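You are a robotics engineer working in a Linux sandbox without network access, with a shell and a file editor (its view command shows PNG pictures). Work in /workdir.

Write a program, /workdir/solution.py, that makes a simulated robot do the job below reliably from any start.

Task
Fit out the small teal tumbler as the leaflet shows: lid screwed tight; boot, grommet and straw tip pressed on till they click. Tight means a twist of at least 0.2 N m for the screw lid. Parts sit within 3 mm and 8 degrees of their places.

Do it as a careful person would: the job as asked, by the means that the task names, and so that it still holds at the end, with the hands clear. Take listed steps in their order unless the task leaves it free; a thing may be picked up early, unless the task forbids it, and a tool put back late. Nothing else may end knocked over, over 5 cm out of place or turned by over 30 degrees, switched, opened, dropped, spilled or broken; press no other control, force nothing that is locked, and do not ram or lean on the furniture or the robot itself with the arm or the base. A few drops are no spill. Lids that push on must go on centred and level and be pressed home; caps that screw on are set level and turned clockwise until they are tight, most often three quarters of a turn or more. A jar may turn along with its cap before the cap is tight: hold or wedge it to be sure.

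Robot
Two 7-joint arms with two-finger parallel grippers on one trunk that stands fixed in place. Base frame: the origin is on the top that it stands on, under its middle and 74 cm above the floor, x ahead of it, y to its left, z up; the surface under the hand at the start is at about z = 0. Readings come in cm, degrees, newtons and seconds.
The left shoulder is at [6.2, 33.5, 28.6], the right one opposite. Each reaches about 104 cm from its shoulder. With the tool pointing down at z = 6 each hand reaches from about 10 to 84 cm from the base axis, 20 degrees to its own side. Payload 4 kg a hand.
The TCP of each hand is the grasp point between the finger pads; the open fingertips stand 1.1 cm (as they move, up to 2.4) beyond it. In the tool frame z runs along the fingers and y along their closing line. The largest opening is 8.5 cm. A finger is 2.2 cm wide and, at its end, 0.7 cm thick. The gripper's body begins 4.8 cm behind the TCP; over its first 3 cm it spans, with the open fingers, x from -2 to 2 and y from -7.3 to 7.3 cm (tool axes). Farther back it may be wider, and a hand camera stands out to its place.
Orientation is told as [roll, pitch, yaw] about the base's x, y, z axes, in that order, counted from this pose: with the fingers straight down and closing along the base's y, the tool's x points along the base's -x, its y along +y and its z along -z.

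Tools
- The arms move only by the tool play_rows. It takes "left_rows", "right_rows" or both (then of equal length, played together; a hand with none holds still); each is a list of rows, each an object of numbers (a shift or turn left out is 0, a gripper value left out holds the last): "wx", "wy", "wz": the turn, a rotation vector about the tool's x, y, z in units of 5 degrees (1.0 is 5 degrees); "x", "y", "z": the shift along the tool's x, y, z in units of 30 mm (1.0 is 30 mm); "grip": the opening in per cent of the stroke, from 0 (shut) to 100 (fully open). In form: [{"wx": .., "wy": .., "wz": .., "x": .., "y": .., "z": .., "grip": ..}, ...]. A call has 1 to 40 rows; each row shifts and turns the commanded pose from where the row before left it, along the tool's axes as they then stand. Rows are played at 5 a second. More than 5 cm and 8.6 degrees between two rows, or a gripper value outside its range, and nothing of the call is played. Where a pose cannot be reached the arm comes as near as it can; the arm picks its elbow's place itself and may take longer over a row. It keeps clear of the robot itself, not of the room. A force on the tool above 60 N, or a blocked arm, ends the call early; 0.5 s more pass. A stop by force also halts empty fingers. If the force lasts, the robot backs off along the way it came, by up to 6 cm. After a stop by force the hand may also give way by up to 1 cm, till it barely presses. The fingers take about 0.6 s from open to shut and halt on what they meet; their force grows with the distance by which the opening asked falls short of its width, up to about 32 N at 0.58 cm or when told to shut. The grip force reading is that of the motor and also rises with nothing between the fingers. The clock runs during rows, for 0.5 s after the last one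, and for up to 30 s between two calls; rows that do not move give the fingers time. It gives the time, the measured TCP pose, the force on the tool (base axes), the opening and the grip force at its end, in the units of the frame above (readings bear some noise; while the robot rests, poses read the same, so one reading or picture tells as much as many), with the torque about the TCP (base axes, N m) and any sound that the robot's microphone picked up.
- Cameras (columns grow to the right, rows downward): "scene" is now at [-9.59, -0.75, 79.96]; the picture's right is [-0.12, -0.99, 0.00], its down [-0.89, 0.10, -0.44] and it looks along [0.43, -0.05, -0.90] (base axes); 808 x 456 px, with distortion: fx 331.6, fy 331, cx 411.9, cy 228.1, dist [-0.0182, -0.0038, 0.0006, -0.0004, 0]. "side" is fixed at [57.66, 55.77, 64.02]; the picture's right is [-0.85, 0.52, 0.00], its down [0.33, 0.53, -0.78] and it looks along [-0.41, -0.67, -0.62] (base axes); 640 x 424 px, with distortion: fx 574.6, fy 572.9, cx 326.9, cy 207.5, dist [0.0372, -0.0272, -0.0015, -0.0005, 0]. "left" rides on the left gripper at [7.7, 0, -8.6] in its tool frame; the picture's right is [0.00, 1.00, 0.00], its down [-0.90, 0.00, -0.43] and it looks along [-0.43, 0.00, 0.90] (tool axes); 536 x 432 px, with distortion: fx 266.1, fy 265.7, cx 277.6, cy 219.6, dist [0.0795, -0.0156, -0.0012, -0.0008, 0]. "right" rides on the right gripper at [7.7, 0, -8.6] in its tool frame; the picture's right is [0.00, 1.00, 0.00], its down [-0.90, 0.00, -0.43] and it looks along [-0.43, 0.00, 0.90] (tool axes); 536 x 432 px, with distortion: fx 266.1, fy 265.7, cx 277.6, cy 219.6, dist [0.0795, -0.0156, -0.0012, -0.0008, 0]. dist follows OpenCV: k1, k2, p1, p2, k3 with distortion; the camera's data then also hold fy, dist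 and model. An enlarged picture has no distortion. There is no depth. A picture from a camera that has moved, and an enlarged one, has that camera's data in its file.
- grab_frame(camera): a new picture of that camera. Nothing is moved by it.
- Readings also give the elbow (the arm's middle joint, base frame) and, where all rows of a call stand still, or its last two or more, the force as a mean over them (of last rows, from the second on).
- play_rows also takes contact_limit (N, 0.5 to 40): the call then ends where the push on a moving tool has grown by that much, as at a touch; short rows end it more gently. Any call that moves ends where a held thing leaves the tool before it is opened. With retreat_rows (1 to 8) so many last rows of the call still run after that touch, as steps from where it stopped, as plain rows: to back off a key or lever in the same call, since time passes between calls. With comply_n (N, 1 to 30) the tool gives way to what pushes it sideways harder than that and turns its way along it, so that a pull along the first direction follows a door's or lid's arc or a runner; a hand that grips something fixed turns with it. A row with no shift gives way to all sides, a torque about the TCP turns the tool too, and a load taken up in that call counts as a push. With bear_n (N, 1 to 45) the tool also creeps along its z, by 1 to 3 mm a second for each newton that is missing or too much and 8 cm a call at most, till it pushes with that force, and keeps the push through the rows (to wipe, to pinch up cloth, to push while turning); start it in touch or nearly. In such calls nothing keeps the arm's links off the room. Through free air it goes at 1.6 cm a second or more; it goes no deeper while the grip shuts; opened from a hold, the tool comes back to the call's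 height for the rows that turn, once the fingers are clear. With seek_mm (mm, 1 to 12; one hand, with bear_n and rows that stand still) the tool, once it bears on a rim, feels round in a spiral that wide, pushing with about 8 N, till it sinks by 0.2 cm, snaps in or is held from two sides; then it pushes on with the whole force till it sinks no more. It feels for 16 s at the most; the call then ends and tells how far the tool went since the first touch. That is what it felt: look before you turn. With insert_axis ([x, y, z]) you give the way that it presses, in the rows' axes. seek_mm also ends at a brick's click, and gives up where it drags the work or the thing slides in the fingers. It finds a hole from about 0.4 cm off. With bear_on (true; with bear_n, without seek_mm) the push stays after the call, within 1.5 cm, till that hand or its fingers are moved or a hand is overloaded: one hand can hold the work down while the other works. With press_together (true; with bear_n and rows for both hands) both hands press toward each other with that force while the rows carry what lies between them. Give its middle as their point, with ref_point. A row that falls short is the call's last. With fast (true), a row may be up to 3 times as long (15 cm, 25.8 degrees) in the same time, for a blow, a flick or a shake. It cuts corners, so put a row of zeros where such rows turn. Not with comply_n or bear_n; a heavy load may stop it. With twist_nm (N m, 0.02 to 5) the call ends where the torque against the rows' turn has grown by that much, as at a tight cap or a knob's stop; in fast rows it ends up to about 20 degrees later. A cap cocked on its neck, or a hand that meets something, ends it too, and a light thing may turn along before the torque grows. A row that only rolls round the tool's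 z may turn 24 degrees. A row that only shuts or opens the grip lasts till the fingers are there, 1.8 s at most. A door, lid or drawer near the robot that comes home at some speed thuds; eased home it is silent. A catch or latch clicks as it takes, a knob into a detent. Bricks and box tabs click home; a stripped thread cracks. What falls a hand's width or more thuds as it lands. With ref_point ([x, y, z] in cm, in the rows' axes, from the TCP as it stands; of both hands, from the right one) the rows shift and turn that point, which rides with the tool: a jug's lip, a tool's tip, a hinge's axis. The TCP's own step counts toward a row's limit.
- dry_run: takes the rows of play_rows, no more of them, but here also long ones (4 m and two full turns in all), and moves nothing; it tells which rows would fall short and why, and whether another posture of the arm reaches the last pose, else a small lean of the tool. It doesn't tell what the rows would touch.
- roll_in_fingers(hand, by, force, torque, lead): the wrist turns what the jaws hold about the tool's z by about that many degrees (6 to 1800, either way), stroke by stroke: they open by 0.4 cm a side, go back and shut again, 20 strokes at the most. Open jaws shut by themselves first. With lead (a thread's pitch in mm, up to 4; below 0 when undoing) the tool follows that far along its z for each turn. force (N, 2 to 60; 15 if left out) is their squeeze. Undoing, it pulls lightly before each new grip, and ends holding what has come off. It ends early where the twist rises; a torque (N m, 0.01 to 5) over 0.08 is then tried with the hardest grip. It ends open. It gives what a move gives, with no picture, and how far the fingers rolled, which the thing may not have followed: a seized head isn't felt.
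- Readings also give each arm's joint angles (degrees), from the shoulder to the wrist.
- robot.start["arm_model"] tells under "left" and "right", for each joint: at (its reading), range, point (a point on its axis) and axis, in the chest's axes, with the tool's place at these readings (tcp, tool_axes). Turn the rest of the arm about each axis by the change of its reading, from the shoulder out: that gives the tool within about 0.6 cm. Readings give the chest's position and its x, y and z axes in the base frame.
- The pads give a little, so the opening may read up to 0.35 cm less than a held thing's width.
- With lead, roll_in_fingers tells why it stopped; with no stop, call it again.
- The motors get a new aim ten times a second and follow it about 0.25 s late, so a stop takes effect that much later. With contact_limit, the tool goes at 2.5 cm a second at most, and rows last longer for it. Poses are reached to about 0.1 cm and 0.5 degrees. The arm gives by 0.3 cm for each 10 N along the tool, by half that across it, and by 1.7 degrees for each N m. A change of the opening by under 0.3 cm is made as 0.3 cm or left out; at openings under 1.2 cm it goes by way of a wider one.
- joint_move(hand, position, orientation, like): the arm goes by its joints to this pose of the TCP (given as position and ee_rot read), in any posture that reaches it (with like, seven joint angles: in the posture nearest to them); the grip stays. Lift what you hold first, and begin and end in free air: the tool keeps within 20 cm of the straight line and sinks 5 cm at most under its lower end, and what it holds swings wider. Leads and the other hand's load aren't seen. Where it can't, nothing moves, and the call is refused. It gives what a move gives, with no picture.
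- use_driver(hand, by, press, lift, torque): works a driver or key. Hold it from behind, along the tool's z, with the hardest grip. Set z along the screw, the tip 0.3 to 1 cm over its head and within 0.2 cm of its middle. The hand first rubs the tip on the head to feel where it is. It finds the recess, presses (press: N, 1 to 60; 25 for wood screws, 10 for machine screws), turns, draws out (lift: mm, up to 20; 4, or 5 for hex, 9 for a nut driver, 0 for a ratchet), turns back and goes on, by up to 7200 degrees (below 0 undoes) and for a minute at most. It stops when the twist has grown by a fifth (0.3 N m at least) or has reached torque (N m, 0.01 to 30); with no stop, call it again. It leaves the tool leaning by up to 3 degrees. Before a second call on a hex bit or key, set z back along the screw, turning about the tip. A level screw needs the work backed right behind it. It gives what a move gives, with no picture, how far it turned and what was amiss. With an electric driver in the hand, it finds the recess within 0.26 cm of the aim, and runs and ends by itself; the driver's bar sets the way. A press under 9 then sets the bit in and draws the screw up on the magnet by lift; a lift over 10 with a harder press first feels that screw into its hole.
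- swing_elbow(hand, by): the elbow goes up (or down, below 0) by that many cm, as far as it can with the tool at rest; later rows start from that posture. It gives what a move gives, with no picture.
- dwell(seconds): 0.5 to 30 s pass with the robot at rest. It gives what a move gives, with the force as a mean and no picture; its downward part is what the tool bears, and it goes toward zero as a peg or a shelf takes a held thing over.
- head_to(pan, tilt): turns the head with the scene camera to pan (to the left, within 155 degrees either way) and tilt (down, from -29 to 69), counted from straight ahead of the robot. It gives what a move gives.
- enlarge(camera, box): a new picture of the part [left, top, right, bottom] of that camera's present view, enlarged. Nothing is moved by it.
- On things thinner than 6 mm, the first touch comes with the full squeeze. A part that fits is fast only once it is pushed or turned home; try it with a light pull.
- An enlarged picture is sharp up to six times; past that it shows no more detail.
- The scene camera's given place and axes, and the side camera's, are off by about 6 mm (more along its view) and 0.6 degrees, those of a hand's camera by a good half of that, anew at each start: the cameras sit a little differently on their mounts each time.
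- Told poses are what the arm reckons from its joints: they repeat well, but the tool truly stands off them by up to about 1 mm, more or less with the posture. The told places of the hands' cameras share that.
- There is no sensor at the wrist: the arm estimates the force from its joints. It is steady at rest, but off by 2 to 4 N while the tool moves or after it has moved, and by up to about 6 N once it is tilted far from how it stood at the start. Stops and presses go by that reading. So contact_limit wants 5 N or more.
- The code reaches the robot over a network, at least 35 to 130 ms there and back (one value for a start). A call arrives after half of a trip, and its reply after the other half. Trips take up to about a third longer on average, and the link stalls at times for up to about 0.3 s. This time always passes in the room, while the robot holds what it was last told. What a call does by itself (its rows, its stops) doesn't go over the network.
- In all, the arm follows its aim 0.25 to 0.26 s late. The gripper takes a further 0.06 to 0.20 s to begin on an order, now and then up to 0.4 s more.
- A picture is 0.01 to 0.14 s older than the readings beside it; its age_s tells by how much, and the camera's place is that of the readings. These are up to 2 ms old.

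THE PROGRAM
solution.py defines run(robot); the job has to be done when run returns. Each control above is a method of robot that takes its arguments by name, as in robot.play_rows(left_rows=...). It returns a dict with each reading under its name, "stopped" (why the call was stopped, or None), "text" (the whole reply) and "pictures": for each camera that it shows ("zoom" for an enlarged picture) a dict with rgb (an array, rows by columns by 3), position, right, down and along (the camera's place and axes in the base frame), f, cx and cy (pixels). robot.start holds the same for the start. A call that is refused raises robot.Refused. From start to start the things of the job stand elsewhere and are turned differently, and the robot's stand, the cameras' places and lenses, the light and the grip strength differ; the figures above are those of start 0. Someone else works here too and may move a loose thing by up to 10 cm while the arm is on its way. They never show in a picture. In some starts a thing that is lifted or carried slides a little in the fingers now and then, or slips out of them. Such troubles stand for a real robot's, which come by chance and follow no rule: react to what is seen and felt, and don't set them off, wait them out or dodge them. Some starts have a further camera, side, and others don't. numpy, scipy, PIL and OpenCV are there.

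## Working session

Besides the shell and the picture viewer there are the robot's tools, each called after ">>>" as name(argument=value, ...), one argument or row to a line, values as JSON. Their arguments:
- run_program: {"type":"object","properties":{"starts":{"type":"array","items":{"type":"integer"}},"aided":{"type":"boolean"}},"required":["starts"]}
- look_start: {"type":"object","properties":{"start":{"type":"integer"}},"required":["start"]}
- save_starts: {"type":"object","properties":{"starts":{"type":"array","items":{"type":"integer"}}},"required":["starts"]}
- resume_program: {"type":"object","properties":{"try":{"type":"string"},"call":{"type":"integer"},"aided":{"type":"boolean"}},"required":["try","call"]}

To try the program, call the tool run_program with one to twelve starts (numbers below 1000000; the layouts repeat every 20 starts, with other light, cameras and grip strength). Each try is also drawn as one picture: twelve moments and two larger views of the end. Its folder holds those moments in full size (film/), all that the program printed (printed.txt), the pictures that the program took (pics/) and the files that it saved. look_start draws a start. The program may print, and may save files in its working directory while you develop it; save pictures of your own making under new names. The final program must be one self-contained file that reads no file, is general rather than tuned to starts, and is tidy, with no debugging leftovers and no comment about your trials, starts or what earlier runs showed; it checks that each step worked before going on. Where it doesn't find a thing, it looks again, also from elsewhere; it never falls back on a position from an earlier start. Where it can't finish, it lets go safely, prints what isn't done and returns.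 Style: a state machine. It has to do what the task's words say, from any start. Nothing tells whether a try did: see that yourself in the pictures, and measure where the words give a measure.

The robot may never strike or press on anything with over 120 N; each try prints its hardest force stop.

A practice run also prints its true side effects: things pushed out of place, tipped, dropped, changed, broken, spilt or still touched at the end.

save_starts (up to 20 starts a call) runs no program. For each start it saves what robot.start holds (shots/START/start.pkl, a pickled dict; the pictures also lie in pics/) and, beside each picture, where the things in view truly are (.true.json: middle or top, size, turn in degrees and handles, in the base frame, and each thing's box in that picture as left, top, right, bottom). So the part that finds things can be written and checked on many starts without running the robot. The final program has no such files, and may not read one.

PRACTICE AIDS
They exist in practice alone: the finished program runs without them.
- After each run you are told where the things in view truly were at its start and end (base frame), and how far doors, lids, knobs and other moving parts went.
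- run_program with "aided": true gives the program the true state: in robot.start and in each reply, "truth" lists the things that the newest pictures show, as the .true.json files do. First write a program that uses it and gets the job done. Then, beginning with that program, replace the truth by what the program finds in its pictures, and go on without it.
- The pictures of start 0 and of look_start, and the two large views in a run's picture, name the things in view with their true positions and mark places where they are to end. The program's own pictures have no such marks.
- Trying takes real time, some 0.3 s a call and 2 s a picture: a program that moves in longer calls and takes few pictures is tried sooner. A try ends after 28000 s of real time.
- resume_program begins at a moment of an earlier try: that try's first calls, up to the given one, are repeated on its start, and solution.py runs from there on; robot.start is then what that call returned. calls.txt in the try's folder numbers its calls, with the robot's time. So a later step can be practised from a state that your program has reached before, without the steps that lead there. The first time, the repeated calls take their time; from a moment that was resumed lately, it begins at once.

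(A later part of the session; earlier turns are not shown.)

```bash
cd /workdir; cat src/00_head.py src/10_geometry.py src/30_shapes.py src/40_vision.py
```

```text
"""Fits out the teal tumbler as its leaflet shows."""
import copy
import enum
import functools
import warnings
from types import SimpleNamespace

import cv2
import numpy as np
from numpy.linalg import inv, norm
from scipy.sparse.csgraph import dijkstra
from scipy.spatial import cKDTree
from scipy.spatial.transform import Rotation


class Trouble(Exception):
    """A step went wrong and has to be begun anew."""


# --------------------------------------------------------------------------- geometry
# A pose is a 4 x 4 matrix, or a stack of them. Lengths are in cm, angles in degrees.

UP = np.array([0., 0., 1.])
HANG = np.diag([-1., 1., -1., 1.])      # the tool, fingers down, at roll = pitch = yaw = 0


def unit(v):
    v = np.asarray(v, float)
    return v / np.maximum(norm(v, axis=-1, keepdims=True), 1e-9)


def shift(x=0., y=0., z=0.):
    x, y, z = np.broadcast_arrays(x, y, z)
    pose = np.tile(np.eye(4), x.shape + (1, 1))
    pose[..., :3, 3] = np.stack([x, y, z], -1)
    return pose


def turn(axis, angle):
    """A turn about 'x', 'y' or 'z'."""
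    angle = np.radians(angle)
    i, j = {'x': (1, 2), 'y': (2, 0), 'z': (0, 1)}[axis]
    pose = np.tile(np.eye(4), np.shape(angle) + (1, 1))
    pose[..., i, i] = pose[..., j, j] = np.cos(angle)
    pose[..., j, i] = np.sin(angle)
    pose[..., i, j] = -np.sin(angle)
    return pose


def nudge(step):
    """The pose made of a shift (step[:3]) and a rotation vector in radians (step[3:])."""
    pose = shift(*step[:3])
    pose[:3, :3] = Rotation.from_rotvec(step[3:]).as_matrix()
    return pose


def frame(origin, z, x=(1., 0.01, 0.02)):
    """The pose at origin with this z axis, and its x axis as near to x as can be."""
    z = unit(z)
    y = unit(np.cross(z, x))
    pose = shift(*origin)
    pose[:3, :3] = np.column_stack([np.cross(y, z), y, z])
    return pose


def carry(pose, points):
    """Points (n x 3) given in the frame of each pose, in the outer frame."""
    return points @ np.swapaxes(pose[..., :3, :3], -1, -2) + pose[..., None, :3, 3]


def pairs(a, b):
    """Every product of a pose of the stack a with a pose of the stack b."""
    return (np.reshape(a, (-1, 1, 4, 4)) @ np.reshape(b, (1, -1, 4, 4))).reshape(-1, 4, 4)


def between(a, b):
    """The angle between two directions."""
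    return np.degrees(np.arccos(np.clip(np.sum(unit(a) * unit(b), -1), -1, 1)))


def azimuth(v):
    return np.degrees(np.arctan2(v[..., 1], v[..., 0]))


def wrap(angle, period=360.):
    return (angle + period / 2) % period - period / 2


class Solid:
    """A box, or a cylinder about z, that the arms keep clear of."""

    def __init__(self, pose, half_size, cylinder=False):
        self.pose, self.half, self.cylinder = pose, np.array(half_size, float), cylinder

    def distance(self, points):
        local = np.abs((points - self.pose[:3, 3]) @ self.pose[:3, :3])
        if self.cylinder:
            local = np.stack([np.hypot(local[..., 0], local[..., 1]), local[..., 2]], -1)
        over = local - self.half
        return norm(np.maximum(over, 0), axis=-1) + np.minimum(over.max(-1), 0)

    def moved(self, pose):
        return Solid(pose @ self.pose, self.half, self.cylinder)


def rod(radius, bottom, top, x=0., y=0.):
    return Solid(shift(x, y, (bottom + top) / 2), (radius, (top - bottom) / 2), cylinder=True)


# --------------------------------------------------------------------------- shapes as a camera sees them
# A body gives its outline from an eye as rows of: point (3), tangent (3), outward normal (3),
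# weight. It also tells which points it hides from that eye.

def spin(section, angles):
    """Vectors (r, z) of a section, turned about z."""
    return np.column_stack([section[:, 0] * np.cos(angles), section[:, 0] * np.sin(angles), section[:, 1]])


def share_out(counts):
    """For so many samples on each piece: every sample's piece, and its place (0 to 1) along it."""
    piece = np.repeat(np.arange(len(counts)), counts)
    return piece, (np.arange(len(piece)) % counts[piece] + 0.5) / counts[piece]


class Body:
    pose, back = np.eye(4), np.eye(3)

    def moved(self, pose):
        body = copy.copy(self)
        body.pose = pose @ self.pose
        body.back = inv(body.pose[:3, :3].T)
        return body

    def local(self, points):
        return (points - self.pose[:3, 3]) @ self.back

    def rows(self, points, tangents, normals, weights):
        turned = self.pose[:3, :3].T
        return np.column_stack([carry(self.pose, points), tangents @ turned, normals @ turned, weights])

    def hides(self, points, eye):
        return np.zeros(len(points), bool)


class Wires(Body):
    """Lines on a body that hides nothing; each is a list of corners."""

    def __init__(self, lines):
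        self.starts = np.concatenate([line[:-1] for line in lines], dtype=float)
        self.ways = np.concatenate([np.diff(line, axis=0) for line in lines], dtype=float)

    def sample(self, spacing):
        k, along = share_out((norm(self.ways, axis=1) / spacing).astype(int) + 1)
        return k, self.starts[k] + along[:, None] * self.ways[k], unit(self.ways[k])

    def outline(self, eye, spacing):
        k, points, tangents = self.sample(spacing)
        return self.rows(points, tangents, 0 * points, np.ones(len(k)))


class Block(Wires):
    """A box about the origin."""

    def __init__(self, *half_size):
        self.half = np.array(half_size)
        axes = np.eye(3)
        self.faces = np.array([(a * axes[k - 1], b * axes[k - 2])
                               for k in range(3) for a in (-1, 1) for b in (-1, 1)])
        super().__init__([[(f + g + end * np.cross(f, g)) * self.half for end in (-1, 1)] for f, g in self.faces])

    def outline(self, eye, spacing):
        k, points, tangents = self.sample(spacing)
        facing = np.einsum('nij,nj->ni', self.faces[k], self.local(eye) - points) > 0
        weights = np.where(facing.all(1), 0.5, 1.)
        return self.rows(points, tangents, unit(self.faces[k].sum(1)), weights)[facing.any(1)]

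    def skin(self, spacing):
        """Points spread over the top, a hair above it."""
        x, y = np.meshgrid(*(np.arange(spacing / 2 - half, half, spacing) for half in self.half[:2]))
        return carry(self.pose, np.column_stack([x.ravel(), y.ravel(), np.full(x.size, self.half[2] + 0.02)]))

    def hides(self, points, eye):
        start = self.local(points)
        way = self.local(eye) - start + 1e-9
        near, far = np.sort([(-self.half - start) / way, (self.half - start) / way], 0)
        return np.maximum(near.max(-1), 0) < np.minimum(far.min(-1), 1)


class Lathe(Body):
    """A body of revolution about z, from the corners (r, z) of its section, anticlockwise."""

    def __init__(self, *corners):
        self.corners = np.array(corners, float)
        self.sides = np.roll(self.corners, -1, 0) - self.corners
        self.lengths = norm(self.sides, axis=1)
        self.normals = unit(self.sides[:, ::-1] * [1, -1])
        self.bends = between(np.roll(self.normals, 1, 0), self.normals)

    def outline(self, eye, spacing):
        eye = self.local(eye)
        return np.concatenate([self._rims(eye, spacing), self._flanks(eye, spacing)])

    def _rims(self, eye, spacing):
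        radii = self.corners[:, 0]
        counts = np.clip(2 * np.pi * radii / spacing, 12, 120) * (radii > 0) * (self.bends > 25)
        k, angles = share_out(counts.astype(int))
        angles = 2 * np.pi * angles
        sight = np.column_stack([eye[0] * np.cos(angles) + eye[1] * np.sin(angles), eye[2] + 0 * angles])
        before, after = (np.sum((sight - self.corners[k]) * self.normals[side], 1) > 0 for side in (k - 1, k))
        weights = np.where(before != after, 1., np.minimum(0.6, self.bends[k] / 130))
        tangents = np.column_stack([-np.sin(angles), np.cos(angles), 0 * angles])
        normals = spin(unit(self.normals[k - 1] + self.normals[k]), angles)
        return self.rows(spin(self.corners[k], angles), tangents, normals, weights)[before | after]

    def _flanks(self, eye, spacing):
        (r, z), (out, up) = self.corners.T, self.normals.T
        cosine = (r - up / np.maximum(out, 0.3) * (eye[2] - z)) / max(np.hypot(*eye[:2]), 1e-6)
        counts = (self.lengths / spacing + 0.5) * (out > 0.3) * (np.abs(cosine) < 1)
        k, along = (np.tile(values, 2) for values in share_out(counts.astype(int)))
        angles = np.arctan2(eye[1], eye[0]) + np.repeat([-1, 1], len(k) // 2) * np.arccos(cosine[k])
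        return self.rows(spin(self.corners[k] + along[:, None] * self.sides[k], angles),
                         spin(unit(self.sides[k]), angles), spin(self.normals[k], angles), np.ones(len(k)))

    def skin(self, spacing):
        """Points spread evenly over the surface, a hair above it."""
        k, along = share_out((self.lengths / spacing + 0.8).astype(int))
        rings = self.corners[k] + along[:, None] * self.sides[k] + 0.02 * self.normals[k]
        k, angles = share_out((2 * np.pi * np.abs(rings[:, 0]) / spacing).astype(int))
        return carry(self.pose, spin(rings[k], 2 * np.pi * angles))

    def hides(self, points, eye):
        start = self.local(points)[:, None]
        way = self.local(eye) - start
        rise = np.where(np.abs(self.sides[:, 1]) < 1e-3, 1e-3, self.sides[:, 1])
        height = (start[..., 2] - self.corners[:, 1]) / rise
        climb = way[..., 2] / rise
        radius, growth = self.corners[:, 0] + height * self.sides[:, 0], climb * self.sides[:, 0]
        a = np.sum(way[..., :2] ** 2, -1) - growth ** 2
        b = np.sum(way[..., :2] * start[..., :2], -1) - radius * growth
        square = b * b - a * (np.sum(start[..., :2] ** 2, -1) - radius ** 2)
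        hidden = np.zeros(len(points), bool)
        for sign in (-1, 1):
            t = (sign * np.sqrt(np.abs(square)) - b) / np.where(a == 0, 1e-9, a)
            share = height + t * climb
            hidden |= np.any((square > 0) & (t > 0) & (t < 1) & (share >= 0) & (share <= 1), 1)
        return hidden


def drum(radius, bottom, top):
    return Lathe((0, bottom), (radius, bottom), (radius, top), (0, top))


def tube(radius, *corners):
    return [drum(radius, 0, norm(b - a)).moved(frame(a, b - a))
            for a, b in zip(np.array(corners), np.array(corners[1:]))]


def moved(bodies, pose):
    return [body.moved(pose) for body in bodies]


def in_sight(points, eye, bodies):
    seen = np.ones(len(points), bool)
    for body in bodies:
        seen[seen] = ~body.hides(points[seen], eye)
    return seen


def pad_edges(opening):
    """The edges of the finger pads that the hand's own camera sees, in the tool frame."""
    half, end, radius = 1.09, fingertip(opening), 0.47
    arc = np.radians([0, 25, 50, 70, 90])
    nose = list(zip(half - radius + radius * np.cos(arc), end - radius + radius * np.sin(arc)))
    root = end - PAD_LENGTH
    face = [(half, root)] + nose + [(-x, z) for x, z in nose[::-1]] + [(-half, root)]
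    lines = []
    for side in (-1, 1):
        inner, seam, outer = side * (opening / 2 + np.array([0.01, 0.17, 0.67]))
        lines += [[(x, inner, z) for x, z in face],
                  [(half, seam, root), (half, seam, end - radius)],
                  [(half, outer, root), (half, outer, end - radius)],
                  [(half, seam, root), (half, outer, root)],
                  [(nose[1][0], y, nose[1][1]) for y in (inner, outer)]]
    return Wires(lines)


def finger_blocks(opening):
    """Boxes that hide about as much as the fingers do, in the tool frame."""
    links = ((0.33, 1.87, (1.1, 0.33, 1.87)), (0.95, 2.8, (0.8, 0.35, 2.2)), (1.6, 6.5, (1.9, 1.5, 2.7)))
    return [Block(*half).moved(shift(0, side * (opening / 2 + out), fingertip(opening) - back))
            for side in (-1, 1) for out, back, half in links]


# --------------------------------------------------------------------------- seeing

BINS = 12       # of the edges' directions
HUES = {'purple': (55., 0.06), 'teal': (148., 0.15), 'pink': (0., 0.12),        # hue, least saturation
        'yellow': (-80., 0.15), 'wood': (-58., 0.08)}


def tints(rgb):
    """The chroma (as complex numbers) and the brightness of a picture, on a log scale."""
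    r, g, b = np.moveaxis(np.log(cv2.GaussianBlur(np.asarray(rgb, np.float32), (0, 0), 1.) + 12), -1, 0)
    return (r - g) / 1.414 + 1j * (2 * b - r - g) / 2.449, (r + g + b) / 3


def colour_cast(rgb):
    """The chroma of grey in a picture that shows mostly the table."""
    chroma, light = tints(rgb)
    chroma = chroma[light > np.percentile(light, 40)]
    return np.median(chroma.real) + 1j * np.median(chroma.imag)


def sector(normals):
    """The bins of edges with these normals."""
    return np.round(azimuth(normals) / 180 * BINS).astype(int) % BINS


def told_camera(picture):
    camera = shift(*picture['position'])
    camera[:3, :3] = np.column_stack([picture[axis] for axis in ('right', 'down', 'along')])
    return camera


class View:
    """An enlarged picture with its camera's pose, its edges and its colours."""

    def __init__(self, picture, camera, cast=0., screens=()):
        self.rgb = np.asarray(picture['rgb'], np.float32)
        self.camera = camera
        self.focal, self.middle = picture['f'], np.array([picture['cx'], picture['cy']])
        self.size = np.array(self.rgb.shape[1::-1])
        self.screens = list(screens)        # bodies that stand in the way
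        chroma, light = tints(self.rgb)
        self.chroma, self.light = chroma - cast, light - np.percentile(light, 80)
        self._find_edges()

    @property
    def eye(self):
        return self.camera[:3, 3]

    def _find_edges(self):
        smooth = cv2.GaussianBlur(np.log(self.rgb + 40), (0, 0), 1.2)
        gx, gy = (cv2.Sobel(smooth, -1, dx, 1 - dx) / 8 for dx in (1, 0))
        xx, yy, xy = (cv2.GaussianBlur((a * b).mean(2), (0, 0), 0.7)
                      for a, b in ((gx, gx), (gy, gy), (gx, gy)))
        strength = np.sqrt((xx + yy + np.hypot(xx - yy, 2 * xy)) / 2)
        angle = np.arctan2(2 * xy, xx - yy) / 2
        v, u = np.indices(angle.shape, np.float32)
        before, after = (cv2.remap(strength, u + k * np.cos(angle), v + k * np.sin(angle),
                                   cv2.INTER_LINEAR, borderMode=cv2.BORDER_REPLICATE) for k in (-1, 1))
        crest = (strength >= before) & (strength > after)
        crest &= strength > max(3.2 * np.median(strength), 0.005)
        _, label, stats, _ = cv2.connectedComponentsWithStats(crest.astype(np.uint8))
        crest &= stats[label, cv2.CC_STAT_AREA] >= 10
        crest[:2, :2] = True
        offset = ((before - after) / np.minimum(before - 2 * strength + after, -1e-9) / 2)[crest].clip(-1, 1)
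        across = np.column_stack([np.cos(angle[crest]), np.sin(angle[crest])])
        self.edge_pixels = np.column_stack([u[crest], v[crest]]) + offset[:, None] * across
        self.edge_tree = cKDTree(self._keys(self.edge_pixels, across))
        blank = np.ones((BINS,) + crest.shape, np.uint8)
        blank[:, crest] = np.abs(wrap(angle[crest] / np.pi * BINS - np.arange(BINS)[:, None], BINS)) > 1.1
        self.edge_distance = np.stack([cv2.distanceTransform(layer, cv2.DIST_L2, 3) for layer in blank])

    @staticmethod
    def _keys(pixels, across):
        double = 2 * np.arctan2(across[:, 1], across[:, 0])
        return np.column_stack([pixels, 4 * np.cos(double), 4 * np.sin(double)])

    def project(self, points):
        local = (points - self.eye) @ self.camera[:3, :3]
        return self.middle + self.focal * local[..., :2] / np.maximum(local[..., 2:], 1e-3)

    def rays(self, pixels):
        slopes = (np.asarray(pixels, float) - self.middle) / self.focal
        return np.concatenate([slopes, np.ones_like(slopes[..., :1])], -1) @ self.camera[:3, :3].T

    def at_height(self, pixels, z):
        rays = self.rays(pixels)
        return self.eye + rays * (z - self.eye[2]) / rays[..., 2:]

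    def scale(self, point):
        """Pixels for each cm at that point."""
        return self.focal / max((point - self.eye) @ self.camera[:3, 2], 1.)

    def inside(self, pixels):
        return np.all((pixels > 3) & (pixels < self.size - 4), -1)

    def likeness(self, colour):
        """How much each pixel looks like that colour, from 0 to 1."""
        if colour == 'dark':
            return np.clip(-self.light / 0.3, 0, 1)
        if colour == 'white':
            return np.clip(self.light / 0.3 + 2.4, 0, 1) * np.clip(3 - np.abs(self.chroma) / 0.06, 0, 1)
        hue, least = HUES[colour]
        chroma = self.chroma * np.exp(-1j * np.radians(hue))
        return np.clip((chroma.real - 1.4 * np.abs(chroma.imag)) / least, 0, 1)

    def outline(self, bodies, spacing):
        """The edges that the bodies turn to the camera: points, pixels, the pixels' normals, weights."""
        rows = np.concatenate([body.outline(self.eye, spacing) for body in bodies])
        rows = rows[in_sight(rows[:, :3] + 0.02 * rows[:, 6:9], self.eye, bodies)]
        pixels = self.project(rows[:, :3])
        along = unit(self.project(rows[:, :3] + 0.01 * rows[:, 3:6]) - pixels)
        return rows[:, :3], pixels, along[:, ::-1] * [1, -1], rows[:, 9]

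    def shows(self, points, screens):
        seen = self.inside(self.project(points))
        seen[seen] = in_sight(points[seen] + 0.05 * unit(self.eye - points[seen]), self.eye, self.screens + screens)
        return seen

    def flow(self, points, axes):
        """How the points' pixels move with a small shift and turn about the given axes."""
        lever = points - axes[:3, 3]
        moves = [np.broadcast_to(a, points.shape) for a in axes[:3, :3].T]
        moves += [np.cross(a, lever) for a in axes[:3, :3].T]
        here = self.project(points)
        return np.stack([(self.project(points + 1e-3 * m) - here) / 1e-3 for m in moves], -1)

    def lookup(self, image, pixels, *layer):
        u, v = ((pixels[..., k] + 0.5).clip(0, self.size[k] - 1).astype(int) for k in (0, 1))
        return image[(*layer, v, u)]


class Fit:
    """Fits the pose of bodies (a list, or a list for each view) to the edges in some views.

    The pose may leave its first guess by shifts along, and turns about, the given axes;
    slack holds the likely size of each (three in cm, three in degrees)."""

    def __init__(self, bodies, guess, views, axes, slack, screens=()):
        self.bodies, self.guess, self.views, self.axes = bodies, guess, views, axes
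        self.screens = list(screens)
        self.slack = np.maximum(np.r_[slack[:3], np.radians(slack[3:])], 1e-5)
        self.step = np.zeros(6)
        self.score = 0.         # the share of the visible outline that lies on edges
        self.shown = 0.         # the share of the outline that is visible
        self.support = 0        # how much of the pictures' edges it explains

    @property
    def pose(self):
        return self.axes @ nudge(self.step) @ inv(self.axes) @ self.guess

    def bodies_in(self, view):
        return moved(self.bodies[view] if isinstance(self.bodies, dict) else self.bodies, self.pose)

    def _outlines(self, spacing):
        axes = self.axes @ shift(*self.step[:3])
        outlines, self.shown = [], 0.
        for view in self.views:
            outline = view.outline(self.bodies_in(view), spacing / view.scale(axes[:3, 3]))
            seen = view.shows(outline[0], self.screens)
            if seen.any():
                points, pixels, across, weight = (values[seen] for values in outline)
                rarity = (np.bincount(sector(across))[sector(across)] + 4.) ** -0.75    # short edges count, too
                outlines.append((view, pixels, across, weight * rarity / rarity.mean(), view.flow(points, axes)))
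                self.shown = max(self.shown, seen.mean())
        return outlines

    def search(self, tries=3000):
        """Looks for the best pose anywhere within the slack, from coarse to fine."""
        chance = np.random.default_rng(0)
        outlines = self._outlines(7.)
        if not outlines:
            return self
        reach = np.sqrt(np.mean(np.concatenate([np.sum(o[4] ** 2, 1) for o in outlines]), 0))
        blur = np.clip(np.max(reach * self.slack) / 9, 2.5, 9.)
        steps = chance.uniform(-2, 2, (tries, 6)) * self.slack - self.step
        steps[0] = 0
        while True:
            score = 0
            for view, pixels, across, weight, flow in outlines:
                some = np.argsort(chance.random(len(weight)) / weight)[:160]
                distance = view.lookup(view.edge_distance, pixels[some] + np.tensordot(steps, flow[some], (1, 2)),
                                       sector(across[some]))
                score = score + np.average(np.exp(-0.5 * (distance / blur) ** 2), 1, weight[some]) / len(outlines)
            score -= 0.004 * np.sum(((self.step + steps) / self.slack) ** 2, 1)
            best = steps[np.argsort(-score)[:40]]
            if blur < 1.3:
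                self.step = self.step + best[0]
                return self
            spread = np.minimum(blur / np.maximum(reach, 1e-6), self.slack / 2)
            steps = np.concatenate([best, (best[:, None] + chance.normal(size=(40, 20, 6)) * spread).reshape(-1, 6)])
            blur *= 0.7

    def polish(self):
        """Draws the outline onto the nearest edges, and scores how much of it lies on one."""
        for tolerance in (3., 2., 1.2):
            outlines = self._outlines(5.)
            if not outlines:
                return self
            change = np.zeros(6)
            for _ in range(4):
                normal, pull = np.diag(self.slack ** -2), -(self.step + change) / self.slack ** 2
                found = total = self.support = 0
                for view, pixels, across, weight, flow in outlines:
                    here = pixels + flow @ change
                    distance, index = view.edge_tree.query(view._keys(here, across))
                    miss = np.sum((view.edge_pixels[index] - here) * across, 1)
                    trust = weight * np.exp(-0.5 * (distance / (1.5 * tolerance)) ** 2 - 0.5 * (miss / tolerance) ** 2)
                    slope = np.einsum('ni,nij->nj', across, flow)
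                    normal += slope.T @ (slope * trust[:, None]) / 4
                    pull += slope.T @ (miss * trust) / 4
                    met = (distance < 3) & (np.abs(miss) < 1.8)
                    found, total = found + weight @ met, total + weight.sum()
                    self.support += len(np.unique(view.edge_pixels[index[met]] // 5 @ [1, 1000]))
                change += np.linalg.solve(normal, pull)
            self.step = self.step + change
        self.score = found / (total + 5)
        return self
```

```bash
cd /workdir; cat src/42_things.py src/50_arm.py
```

```text
# --------------------------------------------------------------------------- the things of the job

BOARD_TOP = 1.8


class Thing:
    """Something to look for, in a frame whose z points up when it stands as it should.

    colour is that of the first body. rests lists the ways it may lie, as (tilt, roll). It looks the
    same after a turn of period degrees about z; None means that it is round."""

    def __init__(self, name, colour, bodies, solids, rests=((0, 0),), period=None, stand=None):
        self.name, self.colour, self.bodies, self.shell = name, colour, bodies, solids
        self.rests, self.period = rests, period
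        self.stand = stand              # its height when it sits in its holder on a board
        self.hull = np.concatenate([body.outline(eye, 0.3)[:, :3] for body in bodies for eye in 99 * np.eye(3)])
        self.centre = (self.hull.min(0) + self.hull.max(0)) / 2
        self.radius = norm(self.hull - self.centre, axis=1).max()
        self.skin = bodies[0].skin(self.radius / 12 if colour == 'dark' else min(self.radius / 6, 0.4))
        self.pose = None

    def middle(self, pose=None):
        return carry(self.pose if pose is None else pose, self.centre[None])[0]

    def heights(self, pose):
        return carry(pose, self.hull)[:, 2]

    def solids(self):
        return moved(self.shell, self.pose)

    def figure(self):
        return moved(self.bodies, self.pose)

    def attitudes(self, rests, step=14.):
        """Its orientations in those rests, turned every way about the vertical."""
        for tilt, roll in rests:
            sweep = 360 * abs(np.sin(np.radians(tilt))) if self.period is None else 360
            span = self.period if self.period and tilt % 180 == 0 else 360
            for heading in np.linspace(0, span, max(1, round(sweep * span / 360 / step)), endpoint=False):
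                yield turn('z', heading) @ turn('y', tilt) @ turn('z', roll)


def figures(things):
    return [body for thing in things for body in thing.figure()]


class Grasp:
    """Ways to take a part across its axis.

    The fingertips go reach cm past the axis point at the given height, or past a point that lies ahead
    of it along the pads, or aside from it along the closing line. The tool comes down the axis, or leans
    by one of the tilts about its closing line. With the tilts among fits, it can put the part in its place."""

    def __init__(self, width, height, reach, tilts, fits=(), spins=range(0, 360, 15), ahead=0., aside=0.,
                 margin=1.6, cost=0.):
        self.width, self.opening, self.by_wall = width, min(width + margin, STROKE), aside > 0
        choices = spins, sorted({sign * tilt for tilt in tilts for sign in (1, -1)}), sorted({-ahead, 0., ahead})
        spin_angle, tilt, ahead = (values.ravel() for values in np.meshgrid(*choices))
        self.tools = (turn('z', spin_angle) @ shift(0, aside, height) @ turn('y', tilt) @ HANG
                      @ shift(ahead, 0, reach - fingertip(width)))
        self.fits = np.isin(np.abs(tilt), fits)
        self.costs = cost + self.fits * (tilt / 25) ** 2 + 3 * np.abs(ahead)


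class Part(Thing):
    """A thing that goes onto the tumbler, with its origin at the height seat."""

    def __init__(self, *description, seat, grasps, click=None, slant=0., reversible=False, soft=False, **more):
        super().__init__(*description, **more)
        self.seat, self.grasps = seat, grasps
        self.click = click              # for a push fit: the radius at which to press on its top
        self.slant = slant              # at which it is hooked over the neck
        self.reversible = reversible    # may it go on either way up?
        self.soft = soft                # does it squash in the grip?
        self.top = self.hull[:, 2].max()
        self.fitted = False
        self.balls = np.concatenate([cover(solid) for solid in self.shell])

    def ways_up(self):
        """The changes of its frame that leave it looking the same and fit to go on."""
        return [np.eye(4)] + [shift(z=self.top) @ turn('x', 180)] * self.reversible

    def in_holder(self):
        level = self.stand and abs(self.pose[2, 2]) > 0.98
        return bool(level) and abs(self.middle()[2] - self.centre[2] - self.stand) < 0.4


def cover(solid):
    """Balls that roughly fill a cylinder."""
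    radius, half = solid.half
    size = min(radius, half)
    ring = spin(np.tile([radius - size, 0.], (10, 1)), np.arange(10) * np.pi / 5)[:10 if radius > half else 1]
    levels = np.linspace(size - half, half - size, int((half - size) / size * 1.5) + 1 + (half > size))
    centres = carry(solid.pose, np.concatenate([ring + level * UP for level in levels]))
    return np.column_stack([centres, np.full(len(centres), size)])


def lying(*tilts):
    return [(tilt, 0) for tilt in tilts]


def make_parts():
    """The parts in the leaflet's order."""
    across_ring = (-30, -15, 0, 15, 30, 150, 165, 180, 195, 210)
    across_petals = range(0, 360, 60)
    petal = Lathe((0, .09), (.47, .09), (.62, .24), (.62, .86), (.47, 1.01), (0, 1.01))
    petals = [petal.moved(turn('z', angle) @ shift(1.32)) for angle in across_petals]
    return [
        Part('boot', 'purple',
             [Lathe((0, 0), (3.15, 0), (3.27, .12), (3.27, 2.55), (3.07, 2.55), (2.95, 2.43), (2.95, .4), (0, .4))],
             [rod(3.25, 0, 2.6)], rests=lying(0, 180, 25, 90), seat=0., soft=True,
             grasps=[Grasp(6.4, 1.5, .6, (0, 20, 180), fits=(0, 20)), Grasp(6.4, 1.3, .6, (90,), cost=1)]),
        Part('tumbler', 'teal',
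             [Lathe((0, 0), (2.7, 0), (2.9, .2), (2.9, 10.6), (0, 10.6)),
              Lathe((2.25, 10.6), (2.56, 10.6), (2.56, 12.58), (2.44, 12.7), (2.25, 12.7))],
             [rod(2.88, 0, 10.7), rod(2.58, 10.7, 12.7)], rests=lying(90, 0, 180), seat=.4, click=2.4,
             grasps=[Grasp(5.15, 11.7, .8, (0,), fits=(0,), margin=2.2), Grasp(5.7, 1.2, .8, (180,), margin=2.)]
             + [Grasp(5.7, height, reach, (70, 90, 110), cost=abs(height - 6) / 2 + (1 - reach))
                for height in (3, 4.5, 6, 7.5) for reach in (1., .5)]),
        Part('handle', 'purple',
             [Lathe((2.74, 0), (3.12, 0), (3.12, .68), (2.64, .68), (2.64, .1))]
             + tube(.39, (3.1, 0, .34), (4.8, 0, .34), (5.47, 0, -.3), (5.47, 0, -4.15), (4.69, 0, -5.75)),
             [rod(3.12, 0, .65), rod(.4, -5.9, .7, 5.4), rod(.7, -.05, .7, 4.1)],
             rests=[(180, 0), (-37, 0), (90, 60), (90, -60)], period=360, stand=8.6, seat=11.1, slant=8.,
             grasps=[Grasp(6.2, .33, .65, (0, 20, 40, 160, 180), fits=(0, 20), spins=across_ring, margin=1.5),
                     Grasp(6.2, .33, .15, range(0, 181, 15), margin=1.3, cost=1),
                     Grasp(.7, .33, .15, (0, 20, 40, 140, 160, 180), aside=2.8, cost=4)]),
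        Part('seal', 'white',
             [Lathe((1.79, 0), (2., 0), (2.15, .15), (2.15, .62), (2.59, .62), (2.59, .85), (1.79, .85))],
             [rod(2.58, 0, .85)], rests=lying(0, 180, 25, 155), stand=2.52, seat=12.5,
             grasps=[Grasp(1.1, .6, .22, (0, 15, 30), fits=(0, 15), aside=2., margin=1.4),
                     Grasp(1.1, .45, .25, (150, 165, 180), aside=2., margin=1.4)]),
        Part('lid', 'purple',
             [Lathe((2.62, 0), (2.98, 0), (2.98, 1.78), (2.86, 1.9), (.81, 1.9), (.71, 1.8), (.71, 1.5), (2.62, 1.5))],
             [rod(2.95, 0, 1.9)], rests=lying(0, 30, 180, 150, 90), seat=11.9,
             grasps=[Grasp(5.85, 1.1, .5, (0, 15, 30, 60, 90, 120, 150, 180), fits=(0, 15, 30)),
                     Grasp(5.85, 1.3, .2, (0, 15, 30), fits=(0, 15, 30), cost=1)]),
        Part('grommet', 'white',
             [Lathe((.43, 0), (.54, 0), (.64, .1), (.64, .61), (1.1, .61), (1.1, 1.43), (1., 1.53), (.63, 1.53),
                    (.43, 1.33))],
             [rod(1.08, .6, 1.53), rod(.63, 0, .6)], rests=lying(0, 51, 180, 90, 130), stand=1.2, seat=13.2,
             click=.85, soft=True,
             grasps=[Grasp(2.1, 1.1, .3, (0, 15), fits=(0, 15), ahead=.45, margin=1.4),
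                     Grasp(2.1, 1.1, .1, (0, 15, 30), fits=(0, 15, 30), ahead=.45, margin=1.2, cost=.7),
                     Grasp(1.25, .3, .25, (150, 165, 180), ahead=.4, margin=1.4),
                     Grasp(2.1, 1.05, .35, range(45, 181, 15), ahead=.55, margin=1.2, cost=1)]),
        Part('straw', 'pink',
             [Lathe((.29, 0), (.33, 0), (.4, .07), (.4, 17.73), (.33, 17.8), (.29, 17.8))],
             [rod(.4, 0, 17.8)], rests=lying(90, 78), stand=.2, seat=1.2, reversible=True,
             grasps=[Grasp(.8, 16.3, .9, (0,), fits=(0,), margin=1.8)]
             + [Grasp(.8, height, .25, (70, 90, 110), cost=abs(height - 11) / 6) for height in (2, 5, 8, 11, 13)]),
        Part('daisy', 'white',
             petals + [Lathe((.57, 0), (.84, 0), (.9, .06), (.9, 1.04), (.84, 1.1), (.57, 1.1), (.45, .98), (.45, .12))],
             [rod(1.85, 0, 1.1)], rests=[(0, 0), (30, 0), (30, 30), (90, 30)], period=60, stand=2.6, seat=14.7,
             reversible=True,
             grasps=[Grasp(3.5, .55, .6, (0, 20), fits=(0, 20), spins=across_petals),
                     Grasp(3.5, .55, .35, (0, 20, 45, 90), fits=(0, 20), spins=across_petals, cost=.7)]),
        Part('tip', 'yellow',
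             [Lathe((.42, 0), (.65, 0), (.65, 1.), (.52, 2.62), (.27, 2.62), (.27, 1.), (.42, 1.))],
             [rod(.65, 0, 2.62)], rests=lying(0, 90, 180), stand=2.6, seat=18., click=0.,
             grasps=[Grasp(1.27, 1.3, .5, (0, 20), fits=(0, 20)),
                     Grasp(1.2, 1.8, .25, (0,), fits=(0,), cost=1),
                     Grasp(1.3, .1, .45, (90,)), Grasp(1.3, .5, .3, (120, 135, 160, 180)),
                     Grasp(1.25, 1.2, .3, range(45, 136, 15), ahead=.6, margin=1.2, cost=2)]),
    ]


def make_fixtures():
    """The things that stay where they are: two boards, the handle's post and the leaflet."""
    boards = [Thing('board', 'dark', [Block(width / 2, 11., BOARD_TOP / 2).moved(shift(z=BOARD_TOP / 2))],
                    [Solid(shift(z=BOARD_TOP / 2), (width / 2, 11., BOARD_TOP / 2))], period=180)
              for width in (19., 18.)]
    post = Thing('post', 'wood', [drum(2.9, 0, 6.8), drum(2.3, 6.8, 7.3)], [rod(2.9, 0, 7.3)])
    sheet = turn('y', 32.) @ shift(z=15.5)
    leaflet = Thing('leaflet', 'white', [Block(14.85, 21., .1).moved(sheet @ shift(z=.8) @ turn('y', -90))],
                    [Solid(sheet @ shift(5.), (5., 21., 15.5))], period=360)
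    return boards, post, leaflet


# --------------------------------------------------------------------------- moving

class Link:
    """The robot, with its newest readings."""

    def __init__(self, robot):
        self.robot = robot
        self.readings = dict(robot.start)
        self.clicks = 0

    def call(self, control, **arguments):
        try:
            reply = getattr(self.robot, control)(**arguments)
        except self.robot.Refused as refusal:
            raise Trouble(f'{control} was refused: {refusal}') from None
        self.readings.update(reply)
        self.clicks += any('heard' in line and ('snap' in line or 'click' in line)
                           for line in reply['text'].splitlines())
        return reply


class Camera:
    """One of the robot's cameras, with its colour cast and the error of its mount."""

    def __init__(self, link, name):
        self.link, self.name = link, name
        picture = link.call('grab_frame', camera=name)['pictures'][name]
        self.focal, self.middle = picture['f'], np.array([picture['cx'], picture['cy']])
        self.size = np.array(np.shape(picture['rgb'])[1::-1]) - 1
        self.cast = colour_cast(picture['rgb'])
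        self.first_place = told_camera(picture)
        self.error = np.eye(4)

    def look(self, place, points, zoom, screens=()):
        """A view that holds the points, enlarged by zoom at most, from the camera's present place."""
        local = carry(inv(place), np.asarray(points, float))
        pixels = np.clip(self.middle + self.focal * local[:, :2] / np.maximum(local[:, 2:], 1.), 0, self.size)
        low, high = pixels.min(0), pixels.max(0)
        span = self.size * np.clip(np.max((high - low) / self.size), 1 / zoom, 1)
        corner = np.clip((low + high - span) / 2, 0, self.size - span)
        box = [int(value) for value in (*corner, *corner + span)]
        picture = self.link.call('enlarge', camera=self.name, box=box)['pictures']['zoom']
        return View(picture, told_camera(picture) @ self.error, self.cast, screens)


def around(points, margin):
    """The points with a margin on every side."""
    return (np.reshape(points, (-1, 1, 3)) + margin * np.r_[np.eye(3), -np.eye(3)]).reshape(-1, 3)


class Arm:
    """One arm: its readings, what it carries, and the moves it can make."""

    def __init__(self, link, side, room):
        self.link, self.side, self.room = link, side, room
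        self.other = None
        self.aim = self.pose            # the commanded pose
        self.part = None                # what the fingers hold ...
        self.hold = None                # ... its pose in the tool frame ...
        self.grasp = None               # ... and how it was taken
        self.camera = self.mount = None
        self.chance = np.random.default_rng(1)
        self.whim = 0.                  # how much chance has a say in the choice of a posture

    def reading(self, name):
        return np.array(self.link.readings[f'{self.side}_{name}'])

    @property
    def pose(self):
        pose = shift(*self.reading('position'))
        pose[:3, :3] = Rotation.from_euler('xyz', self.reading('ee_rot'), degrees=True).as_matrix()
        return pose @ HANG

    @property
    def joints(self):
        return wrap(self.reading('joint angles'))

    @property
    def opening(self):
        return float(self.reading('opening'))

    # ---- looking

    def calibrate(self):
        """Finds how the hand camera truly sits, from the finger pads at three openings."""
        self.camera = Camera(self.link, self.side)
        self.mount = inv(self.pose) @ self.camera.first_place
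        pads = {}
        for opening in (1.5, 5., STROKE):
            edges = pad_edges(self.grip(opening)).moved(self.pose)
            corners = around(carry(edges.pose, edges.starts), 0.9)
            pads[self.camera.look(self.pose @ self.mount, corners, 3.)] = [edges]
        camera = next(iter(pads)).camera
        fit = Fit(pads, np.eye(4), list(pads), camera, (.3, .3, .35, .3, .3, .3)).search().polish().polish()
        if fit.score > 0.6:
            self.camera.error = inv(camera) @ inv(fit.pose) @ camera

    def fingers(self):
        return moved(finger_blocks(self.opening), self.pose)

    def look(self, points, zoom=3.):
        return self.camera.look(self.pose @ self.mount, points, zoom, self.fingers() + self.other.fingers())

    def load(self):
        """The held part's bodies as they are now."""
        squash = np.diag([1., min(1., self.opening / self.grasp.width) if self.part.soft else 1., 1., 1.])
        return moved(self.part.bodies, self.pose @ squash @ self.hold)

    def holds(self):
        """Do the fingers feel the part between them?"""
        least = self.grasp.width * (0.5 if self.part.soft else 0.7) - 0.1
        return least < self.opening < self.grasp.width + 0.55

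    def see_hold(self, view, play=(.15, .08, .01), whole=True):
        """Measures how the part sits in the fingers: nearly as before, unless it is seen to have slid."""
        axes = self.pose @ shift(z=fingertip(self.opening) - 0.6)
        steady, slid = (Fit(self.load(), np.eye(4), [view], axes, slack).search().polish()
                        for slack in ((*play, 1., 1., 2.), (.6, .15, .7, 5., 12., 8.)))
        fit = slid if whole and slid.score > steady.score + 0.08 else steady
        if fit.score < 0.4:
            raise Trouble(f'the {self.part.name} is not seen in the fingers')
        self.hold = inv(self.pose) @ fit.pose @ self.pose @ self.hold

    def load_points(self):
        return around(carry(self.pose @ self.hold, self.part.hull), 0.8)

    # ---- planning

    def tool_balls(self, opening=None):
        """The hand with its load, or the empty hand at the given opening."""
        if opening is not None:
            return hand_balls(opening)
        balls = hand_balls(self.opening)
        if self.part:
            balls = np.concatenate([balls, place_balls(self.hold, self.part.balls)])
        return balls

    def body_balls(self):
        return np.concatenate([place_balls(self.pose, self.tool_balls()),
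                               link_balls(self.side, self.joints)])

    def link_gap(self, joints, solids):
        return gap_to_solids(link_balls(self.side, joints), solids + self.room.trunk(self.side))

    def postures(self, poses, solids):
        """For each run of tool poses (n x m x 4 x 4): the best joints at its first pose, and
        the cost of going through it with that swing of the elbow."""
        joints = inverse(self.side, poses[:, :, None], SWINGS)
        cost = strain(joints).max(1) + ((SWINGS - 20) / 60) ** 2
        cost[np.abs(np.diff(joints, axis=1)).max((1, 3), initial=0) > 100] = np.inf
        cost += np.maximum(0, 4 - self.link_gap(joints, solids).min(1)) ** 4 / 16
        cost += self.whim * self.chance.random(cost.shape[:1] + (1,))
        best = np.argmin(cost, 1)
        rows = np.arange(len(poses))
        return joints[rows, 0, best], cost[rows, best]

    def gaps(self, joints, solids):
        """How far the arm and its load keep from everything, in each posture."""
        tool = place_balls(forward(self.side, joints)[2], self.tool_balls())
        whole = np.concatenate([tool, link_balls(self.side, joints)], -2)
        return np.min([gap_to_solids(tool, solids + self.room.trunk()),
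                       self.link_gap(joints, solids),
                       gap_to_balls(whole, self.other.body_balls()) - 1.], 0)

    def waypoints(self, start, goal):
        """Postures that may lie on the way: above both ends, between them, at rest, and some by chance."""
        def raised(joints, by):
            choice = inverse(self.side, shift(z=by) @ forward(self.side, joints)[2], SWINGS)
            return choice[np.argmin(np.abs(choice - joints).sum(1) + strain(choice))]

        ends = [raised(joints, by) for joints in (start, goal) for by in (3, 7, 12, 18, 25)]
        middles = [raised(start + (goal - start) * t, by) for t in (0.3, 0.5, 0.7) for by in (5, 12, 20)]
        chances = [middles[4] + self.chance.normal(0, spread, 7) for spread in range(10, 70)]
        postures = np.array(ends + middles + [self.rest_joints()] + chances)
        return postures[np.isfinite(strain(postures))]

    def route(self, goal):
        """Postures that lead to the goal by the shortest way with room to spare."""
        solids = self.room.solids()
        nodes = np.concatenate([[self.joints, goal], self.waypoints(self.joints, goal)])
        gaps = self.gaps(nodes, solids)
        tips = forward(self.side, nodes)[2][:, :3, 3]
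        lengths = 10 + norm(tips[:, None] - tips, axis=-1) + np.abs(nodes[:, None] - nodes).max(-1) / 4

        @functools.cache
        def spare(a, b):
            """The largest margin, growing from the gaps at both ends, that a straight way keeps."""
            way = np.linspace(nodes[a], nodes[b], int(np.abs(nodes[b] - nodes[a]).max() / 2.5) + 2)
            from_ends = norm(forward(self.side, way)[2][:, None, :3, 3] - tips[:2], axis=-1)
            gap = self.gaps(way, solids)
            return np.maximum(gap, 20 * np.max((gap[:, None] - gaps[:2] + 0.3) / (from_ends + 1e-3), 1)).min()

        for margin in (3., 2., 1.) if gaps[1] > -1 else ():
            usable = gaps >= np.minimum(margin, gaps[:2].min() - 0.3)
            graph = lengths * usable * usable[:, None]
            for _ in range(120):
                previous = dijkstra(graph, indices=1, return_predecessors=True)[1]
                if previous[0] < 0:
                    break
                stops = [0]
                while stops[-1] != 1:
                    stops.append(previous[stops[-1]])
                blocked = [leg for leg in zip(stops, stops[1:]) if spare(*sorted(leg)) < margin]
                if not blocked:
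                    return list(nodes[stops[1:]])
                for a, b in blocked:
                    graph[a, b] = graph[b, a] = 0
        raise Trouble(f'the {self.side} arm finds no free way')

    def rest_joints(self):
        tool = shift(34, 45 * SIDES[self.side], 47) @ turn('z', 180) @ HANG
        return inverse(self.side, tool, np.array(10.))

    # ---- acting

    def travel(self, joints, pose=None):
        """Goes by the joints to a posture in free air; pose is the tool's exact pose there."""
        stops = [self.joints] + self.route(joints)
        way = [a + (b - a) * t for a, b in zip(stops, stops[1:])
               for t in np.linspace(0, 1, int(np.abs(b - a).max() / 45) + 2)[1:]]
        for index, posture in enumerate(way):
            last = index == len(way) - 1 and pose is not None
            self.aim = pose if last else forward(self.side, posture)[2]
            with warnings.catch_warnings():
                warnings.simplefilter('ignore')
                angles = Rotation.from_matrix((self.aim @ HANG)[:3, :3]).as_euler('xyz', degrees=True)
            reply = self.link.call('joint_move', hand=self.side, position=self.aim[:3, 3].tolist(),
                                   orientation=angles.tolist(), like=posture.tolist())
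            if reply['stopped']:
                self.aim = self.pose
                raise Trouble(f'the {self.side} arm was stopped: {reply["stopped"]}')

    def rest(self):
        if norm(self.pose[:3, 3] - forward(self.side, self.rest_joints())[2][:3, 3]) > 3:
            self.travel(self.rest_joints())

    def play(self, rows, **options):
        return self.link.call('play_rows', **{f'{self.side}_rows': rows}, **options)

    def glide(self, goal, step=2.5, angle=7., **options):
        """Moves the tool in a straight line. Returns the last reply."""
        change = inv(self.aim) @ goal
        twist = Rotation.from_matrix(change[:3, :3]).as_rotvec()
        count = int(max(norm(change[:3, 3]) / step,
                        np.degrees(norm(twist)) / angle)) + 1
        rows = []
        for k in range(count):
            along = Rotation.from_rotvec(-twist * k / count).apply(change[:3, 3]) / count / 3
            values = np.concatenate([along, np.degrees(twist) / count / 5])
            rows.append(dict(zip(('x', 'y', 'z', 'wx', 'wy', 'wz'), values.tolist())))
        rows.append({'x': 0.})
        for first in range(0, len(rows), 40):
            reply = self.play(rows[first:first + 40], **options)
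            if reply['stopped'] or 'out of reach' in reply['text']:
                self.aim = self.pose
                return reply
        self.aim = goal
        return reply

    def grip(self, opening):
        """Opens or shuts the fingers. Returns the opening that they come to."""
        self.play([{'grip': float(np.clip(opening / STROKE * 100, 0, 100))}])
        return self.opening

    def feel(self, goal, step, limit=6.):
        """Moves toward the goal till something holds the tool up twice over. Tells whether it did."""
        while True:
            before = self.pose[:3, 3]
            if not self.glide(goal, step=step, contact_limit=limit)['stopped']:
                return False
            if norm(self.pose[:3, 3] - before) < 0.12:
                return True

    def move(self, goal, **options):
        """Like glide, but the goal has to be reached."""
        reply = self.glide(goal, **options)
        if norm(self.pose[:3, 3] - goal[:3, 3]) > 0.6:
            raise Trouble(f'the {self.side} hand fell short: {reply["stopped"] or "out of reach"}')

    def poise(self, goal, point):
        """Comes down on a goal so that a point of the tool is truly over its aim.

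        Returns the shift by which the aims have to lie aside for that."""
        aside = np.zeros(2)
        for height in (0.5, 0.25, 0.):
            self.move(shift(*aside, height) @ goal)
            aside += 0.7 * (carry(goal, point[None]) - carry(self.pose, point[None]))[0, :2]
        return shift(*aside)

    def take(self, part, grasp, hold):
        """Shuts the fingers on a part."""
        self.part, self.grasp, self.hold = part, grasp, hold
        self.grip(0)
        if not self.holds():
            self.let_go()
            raise Trouble(f'the fingers missed the {part.name}')

    def let_go(self):
        if self.grasp.by_wall:          # a pad wedges in a ring unless it slides along the wall
            self.grip(self.opening + 0.5)
            self.glide(shift(z=-0.55) @ self.aim, step=0.2, contact_limit=12)
        self.part = None
        self.grip(self.grasp.opening)

    def back_off(self, distance):
        """Draws the hand back along its fingers."""
        self.glide(self.aim @ shift(z=-distance), step=1.5)

    def retreat(self):
        """Draws the hand, with what it holds, into free air."""
        for _ in range(8):
            balls = place_balls(self.pose, self.tool_balls())
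            if min(gap_to_solids(balls, self.room.solids()), gap_to_balls(balls, self.other.body_balls())) > 1.5:
                return
            way = UP if self.part else -self.pose[:3, 2]
            self.feel(shift(*2.5 * way) @ self.pose, 0.5, 12.)
```

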